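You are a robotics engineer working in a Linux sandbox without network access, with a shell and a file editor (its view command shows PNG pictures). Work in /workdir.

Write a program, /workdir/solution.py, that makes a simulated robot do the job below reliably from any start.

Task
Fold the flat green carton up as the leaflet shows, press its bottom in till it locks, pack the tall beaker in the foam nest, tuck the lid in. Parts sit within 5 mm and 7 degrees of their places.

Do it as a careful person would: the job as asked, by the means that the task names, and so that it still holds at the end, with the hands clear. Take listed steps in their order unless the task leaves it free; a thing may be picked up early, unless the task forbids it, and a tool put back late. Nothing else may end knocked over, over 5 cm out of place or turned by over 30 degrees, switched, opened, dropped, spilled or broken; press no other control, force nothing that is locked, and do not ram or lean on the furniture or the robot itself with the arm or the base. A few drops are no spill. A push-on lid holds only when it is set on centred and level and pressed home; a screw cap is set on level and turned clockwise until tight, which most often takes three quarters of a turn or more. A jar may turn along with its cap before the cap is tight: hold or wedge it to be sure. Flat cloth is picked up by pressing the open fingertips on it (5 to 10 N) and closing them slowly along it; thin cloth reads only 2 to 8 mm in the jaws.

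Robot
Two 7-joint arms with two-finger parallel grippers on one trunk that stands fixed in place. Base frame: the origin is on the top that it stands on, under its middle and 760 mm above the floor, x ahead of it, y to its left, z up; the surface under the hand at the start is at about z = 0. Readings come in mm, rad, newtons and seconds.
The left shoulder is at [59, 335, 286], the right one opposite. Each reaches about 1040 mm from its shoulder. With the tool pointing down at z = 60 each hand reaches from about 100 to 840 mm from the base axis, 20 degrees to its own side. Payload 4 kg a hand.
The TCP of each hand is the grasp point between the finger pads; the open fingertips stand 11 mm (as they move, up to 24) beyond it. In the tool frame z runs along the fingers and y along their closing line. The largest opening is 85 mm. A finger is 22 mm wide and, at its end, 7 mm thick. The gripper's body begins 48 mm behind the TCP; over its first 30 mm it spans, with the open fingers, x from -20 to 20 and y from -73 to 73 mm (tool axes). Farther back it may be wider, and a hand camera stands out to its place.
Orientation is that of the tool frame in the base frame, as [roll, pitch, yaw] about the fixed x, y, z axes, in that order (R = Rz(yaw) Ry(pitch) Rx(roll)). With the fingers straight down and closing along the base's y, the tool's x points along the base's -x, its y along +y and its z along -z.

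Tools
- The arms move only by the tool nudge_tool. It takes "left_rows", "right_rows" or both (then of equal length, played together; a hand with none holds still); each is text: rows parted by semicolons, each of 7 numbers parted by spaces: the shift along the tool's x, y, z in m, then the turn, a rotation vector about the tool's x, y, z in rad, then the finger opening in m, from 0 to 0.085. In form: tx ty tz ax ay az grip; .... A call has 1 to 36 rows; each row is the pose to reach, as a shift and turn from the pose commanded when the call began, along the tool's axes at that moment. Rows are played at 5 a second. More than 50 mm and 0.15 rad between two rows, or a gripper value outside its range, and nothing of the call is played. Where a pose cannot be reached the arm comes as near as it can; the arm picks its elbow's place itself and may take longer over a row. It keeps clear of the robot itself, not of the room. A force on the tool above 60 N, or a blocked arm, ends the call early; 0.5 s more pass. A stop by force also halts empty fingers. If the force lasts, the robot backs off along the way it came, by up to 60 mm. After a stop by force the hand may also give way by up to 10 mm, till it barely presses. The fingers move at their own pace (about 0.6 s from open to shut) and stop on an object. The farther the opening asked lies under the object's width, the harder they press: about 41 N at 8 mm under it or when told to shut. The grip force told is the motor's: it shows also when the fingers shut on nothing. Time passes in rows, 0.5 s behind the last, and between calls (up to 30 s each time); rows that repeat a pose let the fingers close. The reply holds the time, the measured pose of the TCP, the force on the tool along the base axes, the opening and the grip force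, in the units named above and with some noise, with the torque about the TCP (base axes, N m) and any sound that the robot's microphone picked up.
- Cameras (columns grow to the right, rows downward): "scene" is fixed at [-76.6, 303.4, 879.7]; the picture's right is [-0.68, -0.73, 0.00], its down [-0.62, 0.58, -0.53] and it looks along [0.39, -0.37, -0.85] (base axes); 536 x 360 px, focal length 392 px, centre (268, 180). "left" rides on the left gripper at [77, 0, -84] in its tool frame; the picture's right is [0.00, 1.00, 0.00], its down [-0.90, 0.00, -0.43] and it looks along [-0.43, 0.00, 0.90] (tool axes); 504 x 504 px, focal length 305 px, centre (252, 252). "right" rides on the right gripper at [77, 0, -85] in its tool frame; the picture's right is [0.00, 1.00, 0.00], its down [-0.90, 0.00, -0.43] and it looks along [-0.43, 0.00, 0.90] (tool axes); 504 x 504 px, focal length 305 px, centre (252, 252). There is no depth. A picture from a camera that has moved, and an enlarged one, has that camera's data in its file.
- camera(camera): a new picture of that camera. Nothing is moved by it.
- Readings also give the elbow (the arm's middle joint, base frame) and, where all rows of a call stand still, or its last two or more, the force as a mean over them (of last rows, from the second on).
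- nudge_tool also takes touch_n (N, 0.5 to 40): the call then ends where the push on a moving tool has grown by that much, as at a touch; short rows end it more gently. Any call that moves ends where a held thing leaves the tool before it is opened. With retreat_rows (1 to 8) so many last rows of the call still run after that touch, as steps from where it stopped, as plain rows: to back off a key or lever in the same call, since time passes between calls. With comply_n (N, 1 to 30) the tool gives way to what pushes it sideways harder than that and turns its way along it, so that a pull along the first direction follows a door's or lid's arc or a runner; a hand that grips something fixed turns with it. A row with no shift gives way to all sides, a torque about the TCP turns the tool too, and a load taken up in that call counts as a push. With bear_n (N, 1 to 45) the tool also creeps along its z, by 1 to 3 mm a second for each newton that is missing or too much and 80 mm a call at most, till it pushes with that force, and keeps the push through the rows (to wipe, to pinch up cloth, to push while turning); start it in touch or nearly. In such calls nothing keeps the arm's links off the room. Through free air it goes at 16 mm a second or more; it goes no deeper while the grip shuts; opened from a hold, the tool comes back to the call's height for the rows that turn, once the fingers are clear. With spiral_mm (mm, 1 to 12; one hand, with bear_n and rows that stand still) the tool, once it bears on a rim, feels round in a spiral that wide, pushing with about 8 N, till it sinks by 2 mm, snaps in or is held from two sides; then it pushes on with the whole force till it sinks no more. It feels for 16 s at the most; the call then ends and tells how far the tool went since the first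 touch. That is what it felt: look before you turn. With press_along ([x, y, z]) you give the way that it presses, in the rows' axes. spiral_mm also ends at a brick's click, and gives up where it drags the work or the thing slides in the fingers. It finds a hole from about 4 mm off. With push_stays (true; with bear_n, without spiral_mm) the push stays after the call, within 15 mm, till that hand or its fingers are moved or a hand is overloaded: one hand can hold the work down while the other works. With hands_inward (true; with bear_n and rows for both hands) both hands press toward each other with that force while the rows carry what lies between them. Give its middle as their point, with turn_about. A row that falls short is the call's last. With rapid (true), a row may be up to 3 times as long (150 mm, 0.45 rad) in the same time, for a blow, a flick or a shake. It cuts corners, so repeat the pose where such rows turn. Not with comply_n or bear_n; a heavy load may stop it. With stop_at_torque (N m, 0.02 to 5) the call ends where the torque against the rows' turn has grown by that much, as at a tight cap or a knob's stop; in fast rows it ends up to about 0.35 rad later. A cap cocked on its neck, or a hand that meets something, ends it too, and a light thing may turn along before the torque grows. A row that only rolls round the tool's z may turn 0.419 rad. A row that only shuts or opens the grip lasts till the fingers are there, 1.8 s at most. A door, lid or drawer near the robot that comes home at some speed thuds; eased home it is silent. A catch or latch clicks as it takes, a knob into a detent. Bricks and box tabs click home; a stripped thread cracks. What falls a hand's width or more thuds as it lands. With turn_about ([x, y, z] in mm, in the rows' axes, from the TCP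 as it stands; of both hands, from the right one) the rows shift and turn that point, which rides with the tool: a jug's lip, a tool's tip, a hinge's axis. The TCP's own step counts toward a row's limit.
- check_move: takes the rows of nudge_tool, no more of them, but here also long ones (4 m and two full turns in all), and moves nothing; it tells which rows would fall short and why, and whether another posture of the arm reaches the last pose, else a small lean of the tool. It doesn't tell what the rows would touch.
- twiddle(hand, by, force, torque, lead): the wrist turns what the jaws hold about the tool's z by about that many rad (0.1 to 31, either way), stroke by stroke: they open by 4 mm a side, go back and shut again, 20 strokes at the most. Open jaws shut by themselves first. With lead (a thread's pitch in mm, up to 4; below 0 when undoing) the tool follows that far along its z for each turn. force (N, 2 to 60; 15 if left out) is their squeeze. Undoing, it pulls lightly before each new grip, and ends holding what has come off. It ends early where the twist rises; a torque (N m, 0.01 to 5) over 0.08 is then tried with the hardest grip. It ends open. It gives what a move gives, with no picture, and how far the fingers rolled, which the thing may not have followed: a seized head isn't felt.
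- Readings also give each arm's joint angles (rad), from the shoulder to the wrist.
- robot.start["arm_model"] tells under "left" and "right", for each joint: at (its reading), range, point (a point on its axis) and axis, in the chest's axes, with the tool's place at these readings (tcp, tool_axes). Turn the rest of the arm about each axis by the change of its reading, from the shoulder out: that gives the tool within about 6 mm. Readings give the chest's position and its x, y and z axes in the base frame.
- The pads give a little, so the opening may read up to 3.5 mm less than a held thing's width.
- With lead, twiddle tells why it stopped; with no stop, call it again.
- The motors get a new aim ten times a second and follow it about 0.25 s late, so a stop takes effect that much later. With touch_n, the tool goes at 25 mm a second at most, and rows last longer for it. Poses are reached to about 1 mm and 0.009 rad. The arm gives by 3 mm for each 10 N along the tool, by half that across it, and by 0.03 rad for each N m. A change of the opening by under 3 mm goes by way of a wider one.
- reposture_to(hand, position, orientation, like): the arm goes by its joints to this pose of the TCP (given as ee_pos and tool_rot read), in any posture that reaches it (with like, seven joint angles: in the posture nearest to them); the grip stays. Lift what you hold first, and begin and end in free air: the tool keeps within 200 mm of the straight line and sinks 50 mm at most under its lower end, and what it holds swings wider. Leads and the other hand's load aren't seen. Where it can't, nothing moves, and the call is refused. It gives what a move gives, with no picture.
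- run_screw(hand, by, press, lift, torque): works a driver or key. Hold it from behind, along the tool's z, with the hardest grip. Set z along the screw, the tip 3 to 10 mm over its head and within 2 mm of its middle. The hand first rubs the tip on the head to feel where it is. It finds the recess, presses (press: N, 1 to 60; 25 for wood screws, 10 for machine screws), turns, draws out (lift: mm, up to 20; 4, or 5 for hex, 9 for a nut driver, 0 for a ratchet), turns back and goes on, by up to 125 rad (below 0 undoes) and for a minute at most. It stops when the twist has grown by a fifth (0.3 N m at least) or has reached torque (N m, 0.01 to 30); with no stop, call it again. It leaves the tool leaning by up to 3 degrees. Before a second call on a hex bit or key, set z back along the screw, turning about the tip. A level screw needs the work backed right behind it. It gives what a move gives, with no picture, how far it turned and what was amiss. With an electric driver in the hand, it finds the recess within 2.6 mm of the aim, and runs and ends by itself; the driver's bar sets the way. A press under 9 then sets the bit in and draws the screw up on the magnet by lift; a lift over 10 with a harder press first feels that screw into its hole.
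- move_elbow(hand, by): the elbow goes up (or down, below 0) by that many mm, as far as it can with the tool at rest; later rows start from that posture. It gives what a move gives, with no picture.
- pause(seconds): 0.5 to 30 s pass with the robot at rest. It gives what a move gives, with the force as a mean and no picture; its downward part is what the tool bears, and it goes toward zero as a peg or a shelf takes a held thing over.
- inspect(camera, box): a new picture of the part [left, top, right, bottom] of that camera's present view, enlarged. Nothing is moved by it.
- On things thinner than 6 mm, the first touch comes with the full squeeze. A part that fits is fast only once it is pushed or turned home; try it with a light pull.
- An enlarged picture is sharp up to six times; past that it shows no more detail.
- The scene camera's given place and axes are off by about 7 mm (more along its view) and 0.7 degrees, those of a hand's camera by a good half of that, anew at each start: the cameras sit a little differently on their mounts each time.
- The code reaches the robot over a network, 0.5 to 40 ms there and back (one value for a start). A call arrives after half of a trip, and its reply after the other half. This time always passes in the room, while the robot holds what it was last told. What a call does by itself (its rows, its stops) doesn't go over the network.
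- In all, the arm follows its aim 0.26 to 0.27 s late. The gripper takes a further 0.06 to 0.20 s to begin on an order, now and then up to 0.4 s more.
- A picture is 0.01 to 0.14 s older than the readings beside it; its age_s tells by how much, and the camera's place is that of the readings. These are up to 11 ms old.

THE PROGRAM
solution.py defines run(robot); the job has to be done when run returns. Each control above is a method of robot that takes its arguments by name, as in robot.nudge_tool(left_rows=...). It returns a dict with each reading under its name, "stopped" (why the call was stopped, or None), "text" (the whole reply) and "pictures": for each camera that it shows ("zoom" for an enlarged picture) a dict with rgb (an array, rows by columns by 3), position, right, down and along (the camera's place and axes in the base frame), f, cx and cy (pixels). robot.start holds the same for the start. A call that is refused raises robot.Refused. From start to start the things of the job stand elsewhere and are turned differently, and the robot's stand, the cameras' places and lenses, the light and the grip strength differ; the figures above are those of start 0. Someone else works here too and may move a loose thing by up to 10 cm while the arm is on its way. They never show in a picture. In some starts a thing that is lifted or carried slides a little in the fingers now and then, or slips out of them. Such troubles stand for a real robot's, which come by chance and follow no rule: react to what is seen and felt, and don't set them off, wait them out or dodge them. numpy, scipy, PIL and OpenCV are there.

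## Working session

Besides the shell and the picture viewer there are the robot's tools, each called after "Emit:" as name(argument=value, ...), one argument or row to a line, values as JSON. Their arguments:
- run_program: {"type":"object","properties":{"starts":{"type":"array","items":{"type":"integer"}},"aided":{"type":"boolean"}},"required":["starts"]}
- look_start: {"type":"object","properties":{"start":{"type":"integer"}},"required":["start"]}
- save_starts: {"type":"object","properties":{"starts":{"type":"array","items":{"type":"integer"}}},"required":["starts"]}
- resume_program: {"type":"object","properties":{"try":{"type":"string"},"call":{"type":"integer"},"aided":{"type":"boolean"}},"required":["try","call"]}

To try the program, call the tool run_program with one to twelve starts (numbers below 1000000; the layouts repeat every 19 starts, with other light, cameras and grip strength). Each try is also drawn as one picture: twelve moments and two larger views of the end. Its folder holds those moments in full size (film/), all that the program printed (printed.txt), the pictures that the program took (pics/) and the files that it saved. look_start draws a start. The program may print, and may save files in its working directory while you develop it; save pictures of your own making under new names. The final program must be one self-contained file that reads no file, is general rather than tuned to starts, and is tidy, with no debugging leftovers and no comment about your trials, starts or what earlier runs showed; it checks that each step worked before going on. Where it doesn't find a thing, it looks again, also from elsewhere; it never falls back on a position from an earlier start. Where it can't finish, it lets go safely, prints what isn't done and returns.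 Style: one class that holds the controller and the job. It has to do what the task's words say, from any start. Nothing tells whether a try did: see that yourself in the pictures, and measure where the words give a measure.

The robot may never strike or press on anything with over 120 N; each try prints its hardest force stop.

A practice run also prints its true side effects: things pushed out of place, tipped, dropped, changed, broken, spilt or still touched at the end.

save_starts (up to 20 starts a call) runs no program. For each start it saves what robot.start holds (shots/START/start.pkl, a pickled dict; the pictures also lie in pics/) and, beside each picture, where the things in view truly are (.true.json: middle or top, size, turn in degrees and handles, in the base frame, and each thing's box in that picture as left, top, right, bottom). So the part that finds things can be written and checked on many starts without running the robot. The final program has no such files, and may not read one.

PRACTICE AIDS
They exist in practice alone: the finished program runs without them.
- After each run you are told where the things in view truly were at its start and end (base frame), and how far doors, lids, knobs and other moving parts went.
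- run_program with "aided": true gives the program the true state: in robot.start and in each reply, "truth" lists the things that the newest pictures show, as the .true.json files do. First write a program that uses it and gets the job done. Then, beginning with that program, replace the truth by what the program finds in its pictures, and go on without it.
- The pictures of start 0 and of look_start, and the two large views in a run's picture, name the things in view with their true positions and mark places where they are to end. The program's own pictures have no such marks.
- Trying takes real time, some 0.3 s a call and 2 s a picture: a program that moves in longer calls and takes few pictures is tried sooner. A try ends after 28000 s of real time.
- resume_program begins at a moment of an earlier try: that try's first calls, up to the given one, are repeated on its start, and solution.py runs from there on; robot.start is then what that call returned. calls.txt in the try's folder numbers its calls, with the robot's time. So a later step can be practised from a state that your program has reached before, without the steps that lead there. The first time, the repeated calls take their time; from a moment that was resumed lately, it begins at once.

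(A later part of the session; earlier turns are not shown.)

```bash
cd /workdir && cat src/00_head.py src/10_motion.py
```

```text
"""Folds the green carton, locks its bottom, packs nest and beaker and tucks the lid in.

Lengths are in mm and angles in degrees. A pose is a 4 x 4 matrix in the robot's base frame.
The carton's frame lies in the middle of its printed front wall: x runs across that wall,
y towards the lid and z out of the carton.
"""
import itertools
from types import SimpleNamespace

import cv2
import numpy as np
from scipy.optimize import least_squares
from scipy.spatial import ConvexHull
from scipy.spatial.transform import Rotation

X, Y, Z = np.eye(3)
HANDS = ('left', 'right')


def sin(angle):
    return np.sin(np.radians(angle))


def cos(angle):
    return np.cos(np.radians(angle))


def unit(vectors):
    vectors = np.asarray(vectors, float)
    return vectors / (np.linalg.norm(vectors, axis=-1, keepdims=True) + 1e-12)


def heading(vector):
    return np.degrees(np.arctan2(vector[1], vector[0]))


def angle_between(a, b):
    return np.degrees(np.arccos(np.clip(unit(a) @ unit(b), -1, 1)))


def shift(*offset):
    pose = np.eye(4)
    pose[:3, 3] = np.hstack(offset)
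    return pose


def spin(vector):
    """The turn by a rotation vector given in degrees."""
    pose = np.eye(4)
    pose[:3, :3] = cv2.Rodrigues(np.radians(np.asarray(vector, float)))[0]
    return pose


def turn_of(pose):
    """The rotation vector of a pose, in degrees."""
    return np.degrees(Rotation.from_matrix(pose[:3, :3]).as_rotvec())


def aimed(z, y):
    """The turn whose z axis is z and whose y axis is nearest to y."""
    z = unit(z)
    y = unit(y - z * np.dot(y, z))
    pose = np.eye(4)
    pose[:3, :3] = np.column_stack([np.cross(y, z), y, z])
    return pose


def downward(yaw):
    """Fingers straight down, the hand's camera on the side that this heading points to."""
    return spin(Z * yaw) @ aimed(-Z, -Y)


def placed(position, pose):
    pose = pose.copy()
    pose[:3, 3] = position
    return pose


def inverse(pose):
    return np.linalg.inv(pose)


def carried(pose, points):
    return np.asarray(points, float) @ pose[:3, :3].T + pose[:3, 3]


def tip_reach(opening):
    """How far the fingertips stand beyond the TCP at an opening."""
    return 11 + 57 * (np.cos(np.arcsin(opening / 114 - 0.1045)) - 0.766)


def project(view, points):
    """Pixels (as array indices) of points given in the base frame."""
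    local = (points - view.pose[:3, 3]) @ view.pose[:3, :3]
    return local[..., :2] / np.maximum(local[..., 2:], 1) * view.focal + view.centre


def rays(view, pixels):
    flat = (np.asarray(pixels, float) - view.centre) / view.focal
    return np.concatenate([flat, np.ones(flat.shape[:-1] + (1,))], -1) @ view.pose[:3, :3].T


def sample(image, pixels):
    """Bilinear look-up, zero outside of the image."""
    pixels = np.float32(np.atleast_2d(pixels))
    grid = pixels if pixels.ndim == 3 else pixels[None]
    values = cv2.remap(image, grid, None, cv2.INTER_LINEAR)
    return values if pixels.ndim == 3 else values[0]


def inside(polygon, points):
    """Which points lie in a polygon."""
    x, y = points[..., :1], points[..., 1:2]
    (x0, y0), (x1, y1) = polygon.T, np.roll(polygon, 1, 0).T
    return (((y0 > y) != (y1 > y)) & (x < x0 + (y - y0) * (x1 - x0) / (y1 - y0 + 1e-9))).sum(-1) % 2 == 1


def edge_normals(pixels, along, outward):
    """Unit normals of edges through pixels and along, pointing to the side of outward."""
    normals = unit(along - pixels)[:, ::-1] * [1, -1]
    return normals * np.sign(((outward - pixels) * normals).sum(1, keepdims=True))


def find_edges(image, pixels, normals, reach):
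    """Offset along each normal at which the image drops most steeply, and the size of that drop."""
    steps = np.arange(-reach - 2, reach + 2.1, 0.5)
    line = pixels[:, None] + normals[:, None] * steps[:, None]
    along = (normals[:, ::-1] * [1.5, -1.5])[:, None]
    profile = sum(sample(image, line + side * along) for side in (-1, 0, 1)) / 3
    drop = profile[:, :-6] - profile[:, 6:]
    middle = steps[3:-3]
    best = 1 + (drop * (1 - 0.4 * (middle / (reach + 1)) ** 2))[:, 1:-1].argmax(1)
    slope = profile[:, :-1] - profile[:, 1:]
    near = best[:, None] + np.arange(6)
    weight = np.maximum(np.take_along_axis(slope, near, 1), 0) ** 2 + 1e-12
    offset = (weight * (steps[near] + 0.25)).sum(1) / weight.sum(1)
    return offset, drop[np.arange(len(best)), best]


def outline(*corners):
    """A flat polygon's points, at most 5 mm apart."""
    corners = np.array([(x, y, 0) for x, y in corners], float)
    return np.vstack([np.linspace(a, b, int(np.linalg.norm(b - a) / 5) + 1, endpoint=False)
                      for a, b in zip(corners, np.roll(corners, -1, 0))])


def mirrored(*corners):
    """The outline of which these corners are the right half."""
    return outline(*corners, *((-x, y) for x, y in corners[::-1]))


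RING = np.array([(cos(angle), sin(angle), 0) for angle in range(0, 360, 8)])
SHAPES = {
    'front': mirrored((54, -60), (54, 60)),
    'side': mirrored((49, -60), (49, 60)),
    'notched': mirrored((53.5, 0), (53, -65), (27.2, -65), (27.2, -41.7)),
    'hook1': outline((-44.4, 0), (47.3, 0), (46.8, -46.5), (9.5, -46.5), (9.5, -29)),
    'tongue': mirrored((52.3, 0), (26.2, -49), (24.7, -64)),
    'dust1': outline((-45.5, 0), (46.3, 0), (27.2, 40.6), (-40.7, 40.6)),
    'lid': mirrored((54, 0), (54, 98.5)),
    'tuck': mirrored((53, 0), (53, 10), (45.5, 18)),
    'nest': mirrored((51.5, -46.5), (51.5, 46.5)),
    'hole': RING * 31.5,
    'beaker': np.vstack([RING * radius + height * Z for radius, height in ((29, 46), (29, -30), (23, -46))])}
SHAPES.update(hook2=SHAPES['hook1'] * [-1, 1, 1], dust2=SHAPES['dust1'] * [-1, 1, 1])


class Setback(Exception):
    """A step did not work; the job looks at what there is and carries on from there."""


class Packer:
    """Controller and job."""

    MOUNT = shift(76.8, 0, -84.6) @ aimed([-0.4298, 0, 0.9029], np.array([-0.9029, 0, -0.4298]))
    CRUISE = 300
    PARK = {'left': shift(480, 420, 400) @ downward(20), 'right': shift(380, -400, 400) @ downward(-20)}
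    AIR = shift(418, -45, 415) @ spin(Z * 175)
    HULL = np.array([[0, 0, -20, 14], [0, 0, -65, 36], [0, 0, -120, 42], [0, 0, -190, 50], [0, 0, -260, 55],
                     [0, 0, -320, 60], [80, 0, -95, 26]], float)
    TABLE = np.stack(np.meshgrid(np.arange(40, 640, 5.), np.arange(-400, 640, 5.), 0, indexing='ij'), -1)[:, :, 0]
    FOOTPRINT = np.array([(-152, 178), (-42, 178), (-42, 103), (55, 103), (55, -126), (-126, -126), (-152, -110)], float)

    def __init__(self, robot):
        self.robot = robot
        self.reading = robot.start
        self.arms = robot.start['arm_model']
        self.chest = np.array(robot.start['chest position'], float)
        self.aim = {hand: self.measured(hand) for hand in HANDS}
        self.grip = {hand: 85.0 for hand in HANDS}
        self.correction = {hand: np.eye(4) for hand in HANDS}
        self.table_colour = {}
        self.carton = self.nest = self.beaker = self.free = None
        self.done = []

    # ------------------------------------------------------------------ readings and rows

    def measured(self, hand):
        pose = shift(self.reading[hand + '_ee_pos'])
        pose[:3, :3] = Rotation.from_euler('xyz', self.reading[hand + '_tool_rot']).as_matrix()
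        return pose

    def joints(self, hand):
        return np.array(self.reading[hand + '_joint angles'], float)

    def opening(self, hand):
        return self.reading[hand + '_opening']

    def force(self, hand):
        return np.array(self.reading.get(hand + '_mean force', self.reading[hand + '_wrist_force']), float)

    def settle(self, seconds=0.5):
        """Lets the arms come to rest and takes where they are as what they were told."""
        self.reading = self.robot.pause(seconds=seconds)
        for hand in HANDS:
            if np.linalg.norm(self.force(hand)) < 3:
                self.aim[hand] = self.measured(hand)

    @staticmethod
    def between(start, goal, speed, turn):
        """Evenly spaced poses from start (left out) to goal, at most speed mm and turn degrees apart."""
        way, vector = goal[:3, 3] - start[:3, 3], turn_of(inverse(start) @ goal)
        count = max(1, int(np.ceil(max(np.linalg.norm(way) / speed, np.linalg.norm(vector) / turn) - 1e-6)))
        return [shift(way * part) @ start @ spin(vector * part) for part in np.arange(1, count + 1) / count]

    def rows(self, hand, steps, speed, turn):
        """A step is a pose, an opening or a pair of both."""
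        pose, grip, rows = self.aim[hand], self.grip[hand], []
        for step in steps:
            goal, grip = step if isinstance(step, tuple) else (pose, step) if np.isscalar(step) else (step, grip)
            rows += [(stop, grip) for stop in self.between(pose, goal, speed, turn)]
            pose = goal
        return rows

    def play(self, steps, speed=45, turn=8.2, **options):
        """Moves the hands through their steps together. Returns why that was stopped, or None."""
        rows = {hand: self.rows(hand, own, speed, turn) for hand, own in steps.items()}
        count = max(map(len, rows.values()))
        rows = {hand: own + own[-1:] * (count - len(own)) for hand, own in rows.items()}
        while count:
            changes = {hand: [inverse(self.aim[hand]) @ pose for pose, _ in own[:36]] for hand, own in rows.items()}
            size = min(next((k for k, change in enumerate(own) if np.trace(change) < 0.12), len(own))
                       for own in changes.values())
            texts = {hand + '_rows': '; '.join(
                ' '.join('%.5f' % value for value in (*change[:3, 3] / 1000, *np.radians(turn_of(change)), grip / 1000))
                for change, (_, grip) in zip(changes[hand][:size], own)) for hand, own in rows.items()}
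            self.reading = self.robot.nudge_tool(**texts, **options)
            for hand, own in rows.items():
                self.aim[hand], self.grip[hand] = own[size - 1]
                del own[:size]
            count -= size
            why = self.reading['stopped']
            if not why and any(np.linalg.norm((self.measured(h) - self.aim[h])[:3, 3]) > 15 for h in rows):
                why = 'a row fell short'
            if why:
                self.reading = self.robot.pause(seconds=0.5)
                for hand in rows:
                    self.aim[hand] = self.measured(hand)
                    if self.reading[hand + '_finger_force'] < 3:
                        self.grip[hand] = float(np.clip(self.opening(hand), 0, 85))
                return why
        return None

    def move(self, hand, *steps, **options):
        """A move that is meant to run to its end."""
        why = self.play({hand: steps}, **options)
        if why:
            raise Setback('the %s hand was stopped: %s' % (hand, why))

    def feel(self, hand, *steps, limit, speed=5, **options):
        """A slow move that ends at a touch of limit newtons. Tells whether there was one."""
        why = self.play({hand: steps}, speed=speed, touch_n=limit, **options)
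        if why and 'force' not in why:
            raise Setback('the %s hand was stopped: %s' % (hand, why))
        return bool(why)

    def arrive(self, hand, pose, **options):
        """Goes to a pose and takes out what is left of the error there."""
        self.move(hand, pose, pose, **options)
        self.settle()
        self.move(hand, pose)

    # ------------------------------------------------------------------ planning

    def chain(self, hand, joints):
        """The tool's pose and the joints' points and axes."""
        arm, pose, points, axes = self.arms[hand], shift(self.chest), [], []
        for axis, point, zero, angle in zip(arm['axis'], arm['point'], arm['at'], joints):
            points.append(pose[:3, :3] @ point + pose[:3, 3])
            axes.append(pose[:3, :3] @ axis)
            link = spin(np.multiply(axis, np.degrees(angle - zero)))
            link[:3, 3] = point - link[:3, :3] @ point
            pose = pose @ link
        tool = shift(arm['tcp'])
        tool[:3, :3] = np.transpose(arm['tool_axes'])
        return pose @ tool, np.array(points), np.array(axes)

    def joint_step(self, hand, joints, goal, rise=0.0):
        """The least change of the joints towards a pose, raising the elbow too, and the error before it."""
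        tool, points, axes = self.chain(hand, joints)
        error = np.r_[(goal - tool)[:3, 3] / 300, np.radians(turn_of(goal @ inverse(tool)))]
        jacobian = np.vstack([np.cross(axes, tool[:3, 3] - points).T / 300, axes.T])
        solver = jacobian.T @ np.linalg.inv(jacobian @ jacobian.T + 1e-3 * np.eye(6))
        lift = np.r_[np.cross(axes[:3], points[3] - points[:3])[:, 2] / 300 * rise, np.zeros(4)]
        step = solver @ error + lift - solver @ jacobian @ lift
        return step * min(1, 0.4 / (abs(step).max() + 1e-9)), np.linalg.norm(error) * 300

    def margin(self, hand, joints):
        """How far the joints are from their limits, and the elbow from straight, in radians."""
        low, high = np.transpose(self.arms[hand]['range'])
        return min((np.minimum(joints - low, high - joints) * [1, 1, 1, 2.5, 1, 2, 0.5]).min(), joints[3] - 0.3)

    def posture(self, hand, pose):
        """Joints that reach a pose with the elbow up, and their margin (below 0 if none do)."""
        wrist = carried(pose, -309 * Z) - self.shoulder(hand)
        joints = np.array([np.radians(heading(wrist)) * (-1 if hand == 'left' else 1), 0.5, 0, 1.6, 0, 1.2, 0])
        for count in range(36):
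            step, error = self.joint_step(hand, joints, pose, rise=0.6 * (count < 30))
            joints = (joints + step + np.pi) % (2 * np.pi) - np.pi
        return joints, self.margin(hand, joints) - error / 20

    def shoulder(self, hand):
        return self.chest + self.arms[hand]['point'][1]

    def follow(self, hand, joints, poses):
        """The joints after these poses, as the controller would move them, and the least margin on the way."""
        worst = np.inf
        for pose in poses:
            for _ in range(3):
                step, error = self.joint_step(hand, joints, pose)
                joints = joints + step
            worst = min(worst, self.margin(hand, joints) - error / 50)
        return joints, worst

    def raise_elbow(self, hand):
        """Turns the elbow back to the top if it has swung out."""
        _, points, _ = self.chain(hand, self.joints(hand))
        line = unit(points[5] - points[1])
        out, top = (way - line * (way @ line) for way in (points[3] - points[1], Z))
        if angle_between(out, top) > 12:
            self.reading = self.robot.move_elbow(hand=hand, by=300)

    def lifted(self, hand, pose, height, reach=670):
        """A pose raised to a height, or as near to that as the arm's length allows."""
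        wrist = carried(pose, -309 * Z) - self.shoulder(hand)
        spare = np.sqrt(max(0, reach ** 2 - wrist[:2] @ wrist[:2])) - wrist[2]
        return shift(Z * max(0, min(height - pose[2, 3], spare))) @ pose

    def route(self, hand, goal, height, lead):
        """Poses up to a height, across and down to the goal, rolling the way that the wrist can go.

        All but the roll is done within the first part of the way across that lead tells."""
        start = self.aim[hand]
        first, last = self.lifted(hand, start, height), self.lifted(hand, goal, height)
        way, change = (last - first)[:3, 3], inverse(first) @ last
        swing = unit(np.cross(Z, change[:3, 2])) * angle_between(Z, change[:3, 2])
        roll = turn_of(spin(-swing) @ change)[2]
        rise = self.between(start, first, 44, 8) if first[2, 3] > start[2, 3] else []
        descent = self.between(last, goal, 35, 8) if last[2, 3] > goal[2, 3] else []
        best = (-0.03, None)
        for twist in sorted((roll - 360, roll, roll + 360), key=abs):
            count = int(max(np.linalg.norm(way) / 44 / lead, np.hypot(twist, np.linalg.norm(swing) / lead) / 7.5)) + 1
            poses = rise + [shift(way * min(1, part / lead)) @ first @ spin(swing * min(1, part / lead))
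                            @ spin(Z * twist * part) for part in np.arange(1, count + 1) / count] + descent
            best = max(best, (self.follow(hand, self.joints(hand), poses)[1], poses), key=lambda route: route[0])
            if best[0] > 0.06:
                break
        return best[1], first, last

    def travel(self, hand, goal, grip=None, height=CRUISE, lead=1.0):
        """Takes a hand to a pose through the free air above the work."""
        poses, first, last = self.route(hand, goal, height, lead)
        if poses is None:
            self.move(hand, first)
            self.raise_elbow(hand)
            poses, first, last = self.route(hand, goal, height, lead)
        if poses is None:
            self.reading = self.robot.reposture_to(
                hand=hand, position=last[:3, 3].tolist(),
                orientation=Rotation.from_matrix(last[:3, :3]).as_euler('xyz').tolist(),
                like=np.clip(self.posture(hand, last)[0], -3.04, 3.04).tolist())
            self.settle()
            poses = [last, goal]
        self.move(hand, *poses[:-1], (poses[-1], self.grip[hand] if grip is None else grip), turn=8.5)
        self.raise_elbow(hand)

    def clearance(self, pose, opening, ignore=()):
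        """The least gap between a hand at this pose and the table, the room and the things of the job."""
        knuckles = [[0, side * (opening / 3 + 24), -50, 20] for side in (-1, 1)]
        hull = np.vstack([self.HULL, knuckles])
        points, radii = carried(pose, hull[:, :3]), hull[:, 3]
        x, y, z = points.T
        gaps = [z, 570 - y, np.maximum(0.9 * (470 + 0.45 * z - x), z - 285), np.hypot(x, y) - 50]
        for name, (centre, radius, top) in self.obstacles().items():
            if name not in ignore:
                aside = np.hypot(x - centre[0], y - centre[1]) - radius
                gaps.append(np.where((aside > 0) & (z > top), np.hypot(aside, z - top), np.maximum(aside, z - top)))
        return (np.array(gaps) - radii).min()

    def obstacles(self):
        """Upright cylinders round the things of the job: middle, radius and top."""
        found = {}
        if self.nest is not None:
            found['nest'] = (self.nest[:3, 3], 62, self.nest[2, 3] + 26)
        if self.beaker is not None:
            found['beaker'] = (self.beaker[:3, 3], 30, self.beaker[2, 3] + 46)
        if self.carton is not None and self.carton.pose[2, 1] > 0.9:
            found['box'] = (carried(self.carton.pose, -49.5 * Z), 68, 165)
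            found['lid'] = (carried(self.carton.pose, -99 * Z), 40, 240)
        return found

    def choose(self, hand, options, opening, ignore=(), wanted=0.22):
        """Of (cost, pose, data) the cheapest that the arm reaches, with gaps and joint margins counted in."""
        rated = sorted(((cost + 2 * max(0, 25 - self.clearance(pose, opening, ignore)), pose, data)
                        for cost, pose, data in options if self.in_reach(hand, pose)), key=lambda option: option[0])
        best = None
        for cost, pose, data in rated:
            if best and cost > best[0]:
                break
            margin = self.posture(hand, pose)[1]
            cost += 500 * max(0, wanted - margin)
            if margin > 0.02 and (best is None or cost < best[0]):
                best = (cost, pose, data)
        if best is None:
            raise Setback('the %s arm finds no way to reach there' % hand)
        return best[1:]

    def in_reach(self, hand, pose):
        return 280 < np.linalg.norm(carried(pose, -309 * Z) - self.shoulder(hand)) < 718

    def viewpoint(self, target, along, right, distance, above=14):
        """The tool's pose that shows the target so many degrees above the picture's middle."""
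        along = unit(along)
        camera = shift(target - along * distance) @ aimed(along, np.cross(along, right)) @ spin(-above * X)
        return camera @ inverse(self.MOUNT)
```

```bash
cd /workdir && cat src/20_sight.py src/25_fit.py
```

```text
    # ------------------------------------------------------------------ pictures

    def look(self, hand):
        """A new picture of a hand's camera."""
        picture = self.robot.camera(camera=hand)['pictures'][hand]
        given = shift(picture['position']) @ aimed(picture['along'], np.array(picture['down'], float))
        view = SimpleNamespace(hand=hand, rgb=np.asarray(picture['rgb']), given=given, focal=picture['f'],
                               centre=np.array([picture['cx'], picture['cy']]) - 0.5, opening=self.opening(hand),
                               other=self.measured(HANDS[hand == 'left']))
        return self.develop(view) if hand in self.table_colour else view

    def develop(self, view):
        """Adds the corrected pose, the colour channels and the part that the own fingers leave free."""
        view.pose = view.given @ self.correction[view.hand]
        logs = np.log(np.float32(view.rgb) / np.float32(self.table_colour[view.hand]) + 0.08)
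        view.green = logs @ np.float32([-0.75, 1, -0.25])
        view.blue = logs @ np.float32([-0.5, -0.5, 1])
        view.light = logs.mean(2)
        colours = np.exp(logs)
        view.contrast = {'carton': colours @ np.float32([-0.75, 1, -0.25]) / 0.09,
                         'nest': np.sqrt(colours) @ np.float32([-0.5, 0, 1.5]) / 0.15,
                         'beaker': np.minimum(cv2.GaussianBlur(view.green, (0, 0), 0.8), 0.25) / 0.08}
        own = SimpleNamespace(pose=self.MOUNT @ self.correction[view.hand], focal=view.focal, centre=view.centre)
        view.clear = np.ones(view.light.shape, np.float32)
        half, tip = view.opening / 2, tip_reach(view.opening)
        for side in (-1, 1):
            for part in (((12, half - 1, half + 9, tip + 1), (12, half - 1, half + 15, tip - 32)),
                         ((20, half - 2, half + 24, tip - 36), (20, 0, half / 2 + 60, -58))):
                corners = [(x, side * y, z) for width, inner, outer, z in part
                           for x in (-width, width) for y in (inner, outer)]
                cv2.fillConvexPoly(view.clear, cv2.convexHull(np.int32(project(own, np.array(corners)))), 0)
        green, blue = (cv2.blur(image, (3, 3)) for image in (view.green, view.blue))
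        evidence = {'carton': (view.green - 0.4) / 0.1,
                    'nest': np.minimum.reduce([(blue - 0.1) / 0.04, (view.light - 0.3) / 0.2, (0.15 - green) / 0.05]),
                    'beaker': np.minimum((green - 0.115) / 0.05, (0.6 - green) / 0.1)}
        view.evidence = {kind: cv2.resize(np.clip(image, -1, 1) * view.clear, None, fx=1 / 3, fy=1 / 3,
                                          interpolation=cv2.INTER_AREA) for kind, image in evidence.items()}
        return view

    @staticmethod
    def triangulate(views, poses, tracks):
        """The points that the tracks of pixels show, and the pixel errors that are left."""
        cameras = [SimpleNamespace(pose=pose, focal=view.focal, centre=view.centre) for view, pose in zip(views, poses)]
        ways = np.stack([unit(rays(camera, np.nan_to_num(tracks[:, k]))) for k, camera in enumerate(cameras)], 1)
        across = (np.eye(3) - ways[..., None] * ways[..., None, :]) * ~np.isnan(tracks[..., :1, None])
        sums = np.einsum('nvij,vj->ni', across, [pose[:3, 3] for pose in poses])
        points = np.linalg.solve(across.sum(1) + 1e-9 * np.eye(3), sums[..., None])[..., 0]
        return points, np.nan_to_num(np.stack([project(camera, points) for camera in cameras], 1) - tracks)

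    def match(self, views):
        """Pixels of the same features in several views, NaN where a view lacks one."""
        finder, features, groups = cv2.SIFT_create(1500, contrastThreshold=0.015), [], []
        for view in views:
            keys, marks = finder.detectAndCompute(cv2.cvtColor(view.rgb, cv2.COLOR_RGB2GRAY), np.uint8(view.clear))
            features.append((np.array([key.pt for key in keys]) - 0.25, np.sqrt(marks / marks.sum(1, keepdims=True))))
        for i, j in itertools.combinations(range(len(views)), 2):
            likeness = features[i][1] @ features[j][1].T
            partner, gap = likeness.argmax(1), 1 - np.sort(likeness, 1)[:, -2:]
            kept = np.flatnonzero((likeness.argmax(0)[partner] == np.arange(len(partner)))
                                  & (gap[:, 1] < 0.72 * gap[:, 0]))
            pairs = np.stack([features[i][0][kept], features[j][0][partner[kept]]], 1)
            points, errors = self.triangulate((views[i], views[j]), (views[i].given, views[j].given), pairs)
            for k in kept[(abs(errors).max((1, 2), initial=0) < 8) & (abs(points[:, 2] - 90) < 170)]:
                new = {(i, k), (j, partner[k])}
                groups = [group for group in groups if not group & new] + [
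                    new.union(*(group for group in groups if group & new))]
        tracks = np.full((len(groups), len(views), 2), np.nan)
        for track, group in zip(tracks, groups):
            for i, k in group:
                track[i] = features[i][0][k]
        return tracks

    def calibrate(self, views):
        """Finds how a camera sits on its mount: features must meet in space, the open pads lie on their edges."""
        tracks = self.match(views)
        seen = ~np.isnan(tracks[..., 0])

        def change(x):
            return shift(x[:3]) @ spin(x[3:6] / 5)

        def feature_errors(x):
            poses = [view.given @ change(x) @ change(own) for view, own in zip(views, x[6:].reshape(-1, 6))]
            return np.r_[self.triangulate(views, poses, tracks)[1][seen].ravel(), 0.05 * x[:6], 2 * x[6:]]

        def pad_pixels(x, points):
            own = SimpleNamespace(pose=self.MOUNT @ change(x), focal=views[0].focal, centre=views[0].centre)
            return project(own, points)

        edges = [((-11, side * 42.65, z), Z, (-1, -side, 0)) for side in (-1, 1) for z in np.linspace(-18, 3, 10)]
        edges += [((x, side * 42.65, 11), X, (0, -side, 1)) for side in (-1, 1) for x in np.linspace(-7, 7, 10)]
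        points, along, outward = (np.array(part, float) for part in zip(*edges))
        darkness = -np.mean([view.light for view in views], 0)
        x = least_squares(feature_errors, np.zeros(6 + 6 * len(views)), loss='cauchy', max_nfev=15).x
        for reach in (7, 3, 2):
            pixels = pad_pixels(x, points)
            normals = edge_normals(pixels, pad_pixels(x, points + along), pad_pixels(x, points + outward))
            offset, drop = find_edges(darkness, pixels, normals, reach)
            x = least_squares(lambda x: np.r_[feature_errors(x), (drop > 0.1) * (
                ((pad_pixels(x, points) - pixels) * normals).sum(1) - offset)],
                x, loss='cauchy', f_scale=reach / 5, max_nfev=15).x
        self.correction[views[0].hand] = change(x)

    def balance(self, views):
        """Takes the commonest colour in front of the robot, the table's, as this camera's grey."""
        colours = []
        for view in views:
            pixels = project(SimpleNamespace(pose=view.given, focal=view.focal, centre=view.centre), self.TABLE)
            shown = (pixels > 1).all(-1) & (pixels < [502, 290]).all(-1)
            colours.append(sample(np.float32(view.rgb), pixels)[shown])
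        logs = np.log(np.vstack(colours) + 2)
        mode = np.median(logs, 0)
        for width in (0.15, 0.08, 0.05, 0.03):
            apart = logs - mode
            level = apart.mean(1, keepdims=True)
            weight = np.exp(-((apart - level) ** 2).sum(1) / width ** 2 - (level[:, 0] / 0.3) ** 2)
            mode = weight @ logs / weight.sum()
        self.table_colour[views[0].hand] = np.exp(mode) - 2

    def free_table(self, views):
        """For each cell of TABLE how far it is from the nearest one that is not bare table or under the flat carton."""
        bare, board, shown = 0, 0, 0
        for view in views:
            pixels = project(view, self.TABLE)
            green, blue, light = (sample(cv2.blur(own, (5, 5)), pixels) for own in (view.green, view.blue, view.light))
            clear = sample(view.clear, pixels) > 0.99
            bare += clear & (np.hypot(green, blue) < 0.075) & (light > -0.9) & (light < 0.42)
            board += clear & (abs(green + 0.05) < 0.1) & (blue < -0.22) & (light > 0)
            shown += clear
        bare, board = ((votes > 0.34 * shown) & (votes >= np.minimum(shown, 2)) for votes in (bare, board))
        if self.carton is not None and self.carton.pose[2, 2] > 0.9:
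            local = carried(inverse(self.carton.pose), self.TABLE)
            bare |= inside(self.FOOTPRINT * 1.04, local[..., :2])
        return 5 * sum(cv2.distanceTransform(cv2.morphologyEx(np.uint8(cells), cv2.MORPH_CLOSE, np.ones((3, 3))),
                                             cv2.DIST_L2, 5) for cells in (bare, board))

    def room(self, free, points):
        """How much bare table there is round these points."""
        return sample(free, (points[..., 1::-1] - self.TABLE[0, 0, 1::-1]) / 5)

    # ------------------------------------------------------------------ models and their fit to pictures

    def carton_faces(self, pose, angles):
        """Each face is a pose, an outline and how green its outside and its inside are."""
        walls = [pose]
        for before, turn, after in ((54, 180 - angles['tube'], 49), (49, angles['tube'], 54), (54, 180 - angles['tube'], 49)):
            walls.append(walls[-1] @ shift(before * X) @ spin(Y * turn) @ shift(after * X))
        faces = [(wall, SHAPES['side' if k % 2 else 'front'], (1 if k else 0.5, 0)) for k, wall in enumerate(walls)]
        faces += [(wall @ shift(-60 * Y) @ spin(X * angles[name]), SHAPES[name], (1, 0))
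                  for wall, name in zip(walls, ('notched', 'hook1', 'tongue', 'hook2'))]
        faces += [(wall @ shift(60 * Y) @ spin(-X * angles[name]), SHAPES[name], (1, 1))
                  for wall, name in zip(walls[1:], ('dust1', 'lid', 'dust2'))]
        return faces + [(faces[-2][0] @ shift(98.5 * Y) @ spin(-X * angles['tuck']), SHAPES['tuck'], (1, 1))]

    @staticmethod
    def render(view, faces, step=1):
        """For every so many pixels which face shows there (or -1) and its colour."""
        size = len(view.rgb) // step
        camera, centre = inverse(view.pose), (view.centre + 0.5) / step - 0.5
        across, down = np.float32((np.arange(size) - centre[:, None]) * step / view.focal)
        nearest, shade, label = np.zeros((size, size), np.float32), np.zeros((size, size), np.float32), np.full((size, size), -1)
        for k, (pose, outline, colours) in enumerate(faces):
            local = camera @ pose
            corners = carried(local, outline)
            corners = corners[corners[:, 2] > 20]
            if len(corners) < 3:
                continue
            pixels = corners[:, :2] / corners[:, 2:] * view.focal / step + centre
            (left, top), (right, bottom) = np.clip(np.int32([pixels.min(0), pixels.max(0) + 2]), 0, size)
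            if left == right or top == bottom:
                continue
            part = np.s_[top:bottom, left:right]
            mask = cv2.fillPoly(np.zeros(label[part].shape, np.uint8), [np.int32((pixels - [left, top]) * 16)], 1, shift=4)
            plane = local[:3, 2] / (local[:3, 2] @ local[:3, 3] + 1e-6)
            nearness = mask * (plane[0] * across[left:right] + plane[1] * down[top:bottom, None] + plane[2])
            front = nearness > nearest[part]
            nearest[part][front], label[part][front] = nearness[front], k
            shade[part][front] = colours[int(local[:3, 2] @ local[:3, 3] > 0)]
        return label, shade

    def faces(self, kind, thing, view):
        """The faces of the carton, the nest's top with its hole, or the beaker's silhouette from a camera."""
        if kind == 'carton':
            return self.carton_faces(thing.pose, thing.angles)
        if kind == 'nest':
            return [(thing.pose @ shift(24 * Z), SHAPES['nest'], (1, 0)), (thing.pose @ shift(24.2 * Z), SHAPES['hole'], (0, 0))]
        sight = (thing.pose - view.pose)[:3, 3]
        plane = placed(thing.pose[:3, 3], aimed(sight, view.pose[:3, 0]))
        points = carried(inverse(plane) @ thing.pose, SHAPES['beaker'])
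        sides = ConvexHull(points[:, :2] / (1 + points[:, 2:] / np.linalg.norm(sight))).equations
        return [(plane, RING / (RING[:, :2] @ (sides[:, :2] / -sides[:, 2:]).T).max(1, keepdims=True), (1, 1))]

    def agreement(self, kind, thing, views):
        """How many pixels that a thing would colour have its colour, less those that have not."""
        return sum(((self.render(view, self.faces(kind, thing, view), 3)[1] > 0.7) * view.evidence[kind]).sum()
                   for view in views)

    def edge_errors(self, kind, thing, nudged, view, reach):
        """At the edges where a thing changes colour: how far off they are, how clear, and how nudges move them."""
        def outlines(faces, along=0):
            return project(view, np.vstack([carried(pose, np.roll(shape, along, 0)) for pose, shape, _ in faces]))

        faces = self.faces(kind, thing, view)
        label, shade = self.render(view, faces)
        owner = np.concatenate([np.full(len(shape), k) for k, (_, shape, _) in enumerate(faces)])
        pixels, before, after = (outlines(faces, along) for along in (0, 1, -1))
        normals = unit(after - before)[:, ::-1] * [1, -1]
        sides = np.clip(np.int32(np.rint(pixels + normals * np.reshape([-2.5, 2.5], (2, 1, 1)))), 0, len(label) - 1)
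        labels, shades = (image[sides[..., 1], sides[..., 0]] for image in (label, shade))
        kept = (((labels == owner).sum(0) == 1) & (abs(shades[0] - shades[1]) > 0.7)
                & ((unit(after - pixels) * unit(pixels - before)).sum(1) > 0.9)
                & (sample(cv2.erode(view.clear, np.ones((7, 7)), borderValue=0), pixels) > 0.99))
        if not kept.any():
            return np.zeros(0), np.zeros(0), np.zeros((0, len(nudged)))
        normals = (normals * (shades[0] - shades[1])[:, None])[kept]
        offsets, drops = find_edges(view.contrast[kind], pixels[kept], normals, reach)
        moves = [((outlines(self.faces(kind, other, view)) - pixels)[kept] * normals).sum(1) for other in nudged]
        return offsets, np.clip(2 * drops - 1, 0, 1), np.transpose(moves)

    @staticmethod
    def varied(thing, frame, spread, loose):
        """A function from numbers about as large as 1 to the thing shifted, turned (in a frame) and folded."""
        def vary(x):
            change = np.multiply(spread, x[:6])
            folds = {name: thing.angles[name] + loose[name] * amount for name, amount in zip(loose, x[6:])}
            return SimpleNamespace(pose=frame @ shift(change[:3]) @ spin(change[3:]) @ inverse(frame) @ thing.pose,
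                                   angles={**thing.angles, **folds})
        return vary

    def climb(self, kind, vary, size, views):
        """Changes one number at a time, in ever smaller steps, while the thing's colours agree better."""
        x = np.zeros(size)
        best = self.agreement(kind, vary(x), views)
        price = 2 + 0.004 * abs(best)
        for scale, change, sign in itertools.product((1, 0.5, 0.5, 0.25), np.eye(size), (1, -1)):
            for _ in range(4):
                tried = x + sign * scale * change
                score = self.agreement(kind, vary(tried), views) - price * tried @ tried
                if score <= best:
                    break
                best, x = score, tried
        return x

    def snap(self, kind, vary, x, views):
        """Moves a thing's edges onto those in the pictures. Its support is the share of them that was found."""
        for reach in (9, 9, 6, 4, 3, 2, 2):
            nudged = [vary(x + change) for change in 0.01 * np.eye(len(x))]
            parts = [self.edge_errors(kind, vary(x), nudged, view, reach) for view in views]
            offsets, clarity, moves = (np.concatenate(part) for part in zip(*parts))
            moves, step = 100 * moves, np.zeros(len(x))
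            for width in (reach, reach / 2, reach / 3, reach / 3):
                weights = clarity / (1 + ((offsets - moves @ step) / width) ** 2) ** 2 / (0.5 + reach / 3) ** 2
                step = np.linalg.solve(moves.T * weights @ moves + np.eye(len(x)), moves.T @ (weights * offsets) - x)
            x = x + step
        thing = vary(x)
        thing.edges = (clarity * (abs(offsets - moves @ step) < 1.5)).sum()
        thing.support = thing.edges / (len(offsets) + 5)
        return thing

    def measure(self, kind, thing, views, frame, spread, loose=None):
        """The thing as the pictures show it. Spread and loose tell how far its pose and its folds may be off."""
        vary, start = self.varied(thing, frame, spread, loose or {}), np.zeros(6 + len(loose or {}))
        return max((self.snap(kind, vary, x, views) for x in (start, self.climb(kind, vary, len(start), views))),
                   key=lambda found: found.edges * found.support)

    def seek(self, kind, views, stances, height, width, spread):
        """Looks all over the table for a thing in one of these stances, where its colour gathers at a height."""
        votes, shown = 0, 0
        for view in views:
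            pixels = project(view, self.TABLE + height * Z)
            votes += np.maximum(0, sample(view.evidence[kind], (pixels - 1) / 3))
            shown += sample(view.clear, pixels)
        votes, found = cv2.blur(votes / (shown + 0.5), (width // 5, width // 5)), []
        while len(found) < 4 and (not found or votes.max() > 0.12):
            spot = self.TABLE.reshape(-1, 3)[votes.argmax()]
            votes[np.linalg.norm(self.TABLE - spot, axis=2) < width] = 0
            near = sorted(views, key=lambda view: -view.focal / np.linalg.norm(view.pose[:3, 3] - spot) * sample(
                cv2.blur(view.clear, (91, 91), borderType=cv2.BORDER_CONSTANT), project(view, spot + height * Z))[0])[:4]
            things = [SimpleNamespace(pose=shift(spot) @ stance.pose, angles=stance.angles) for stance in stances]
            tries = []
            for thing in sorted(things, key=lambda thing: -self.agreement(kind, thing, near))[:3]:
                vary = self.varied(thing, shift(spot + height * Z), np.multiply(spread, 4), {})
                thing = vary(self.climb(kind, vary, 6, near))
                tries.append(self.snap(kind, self.varied(thing, shift(thing.pose[:3, 3]), spread, {}), np.zeros(6), near))
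            found.append(max(tries, key=lambda thing: thing.support))
        return max(found, key=lambda thing: thing.support)
```

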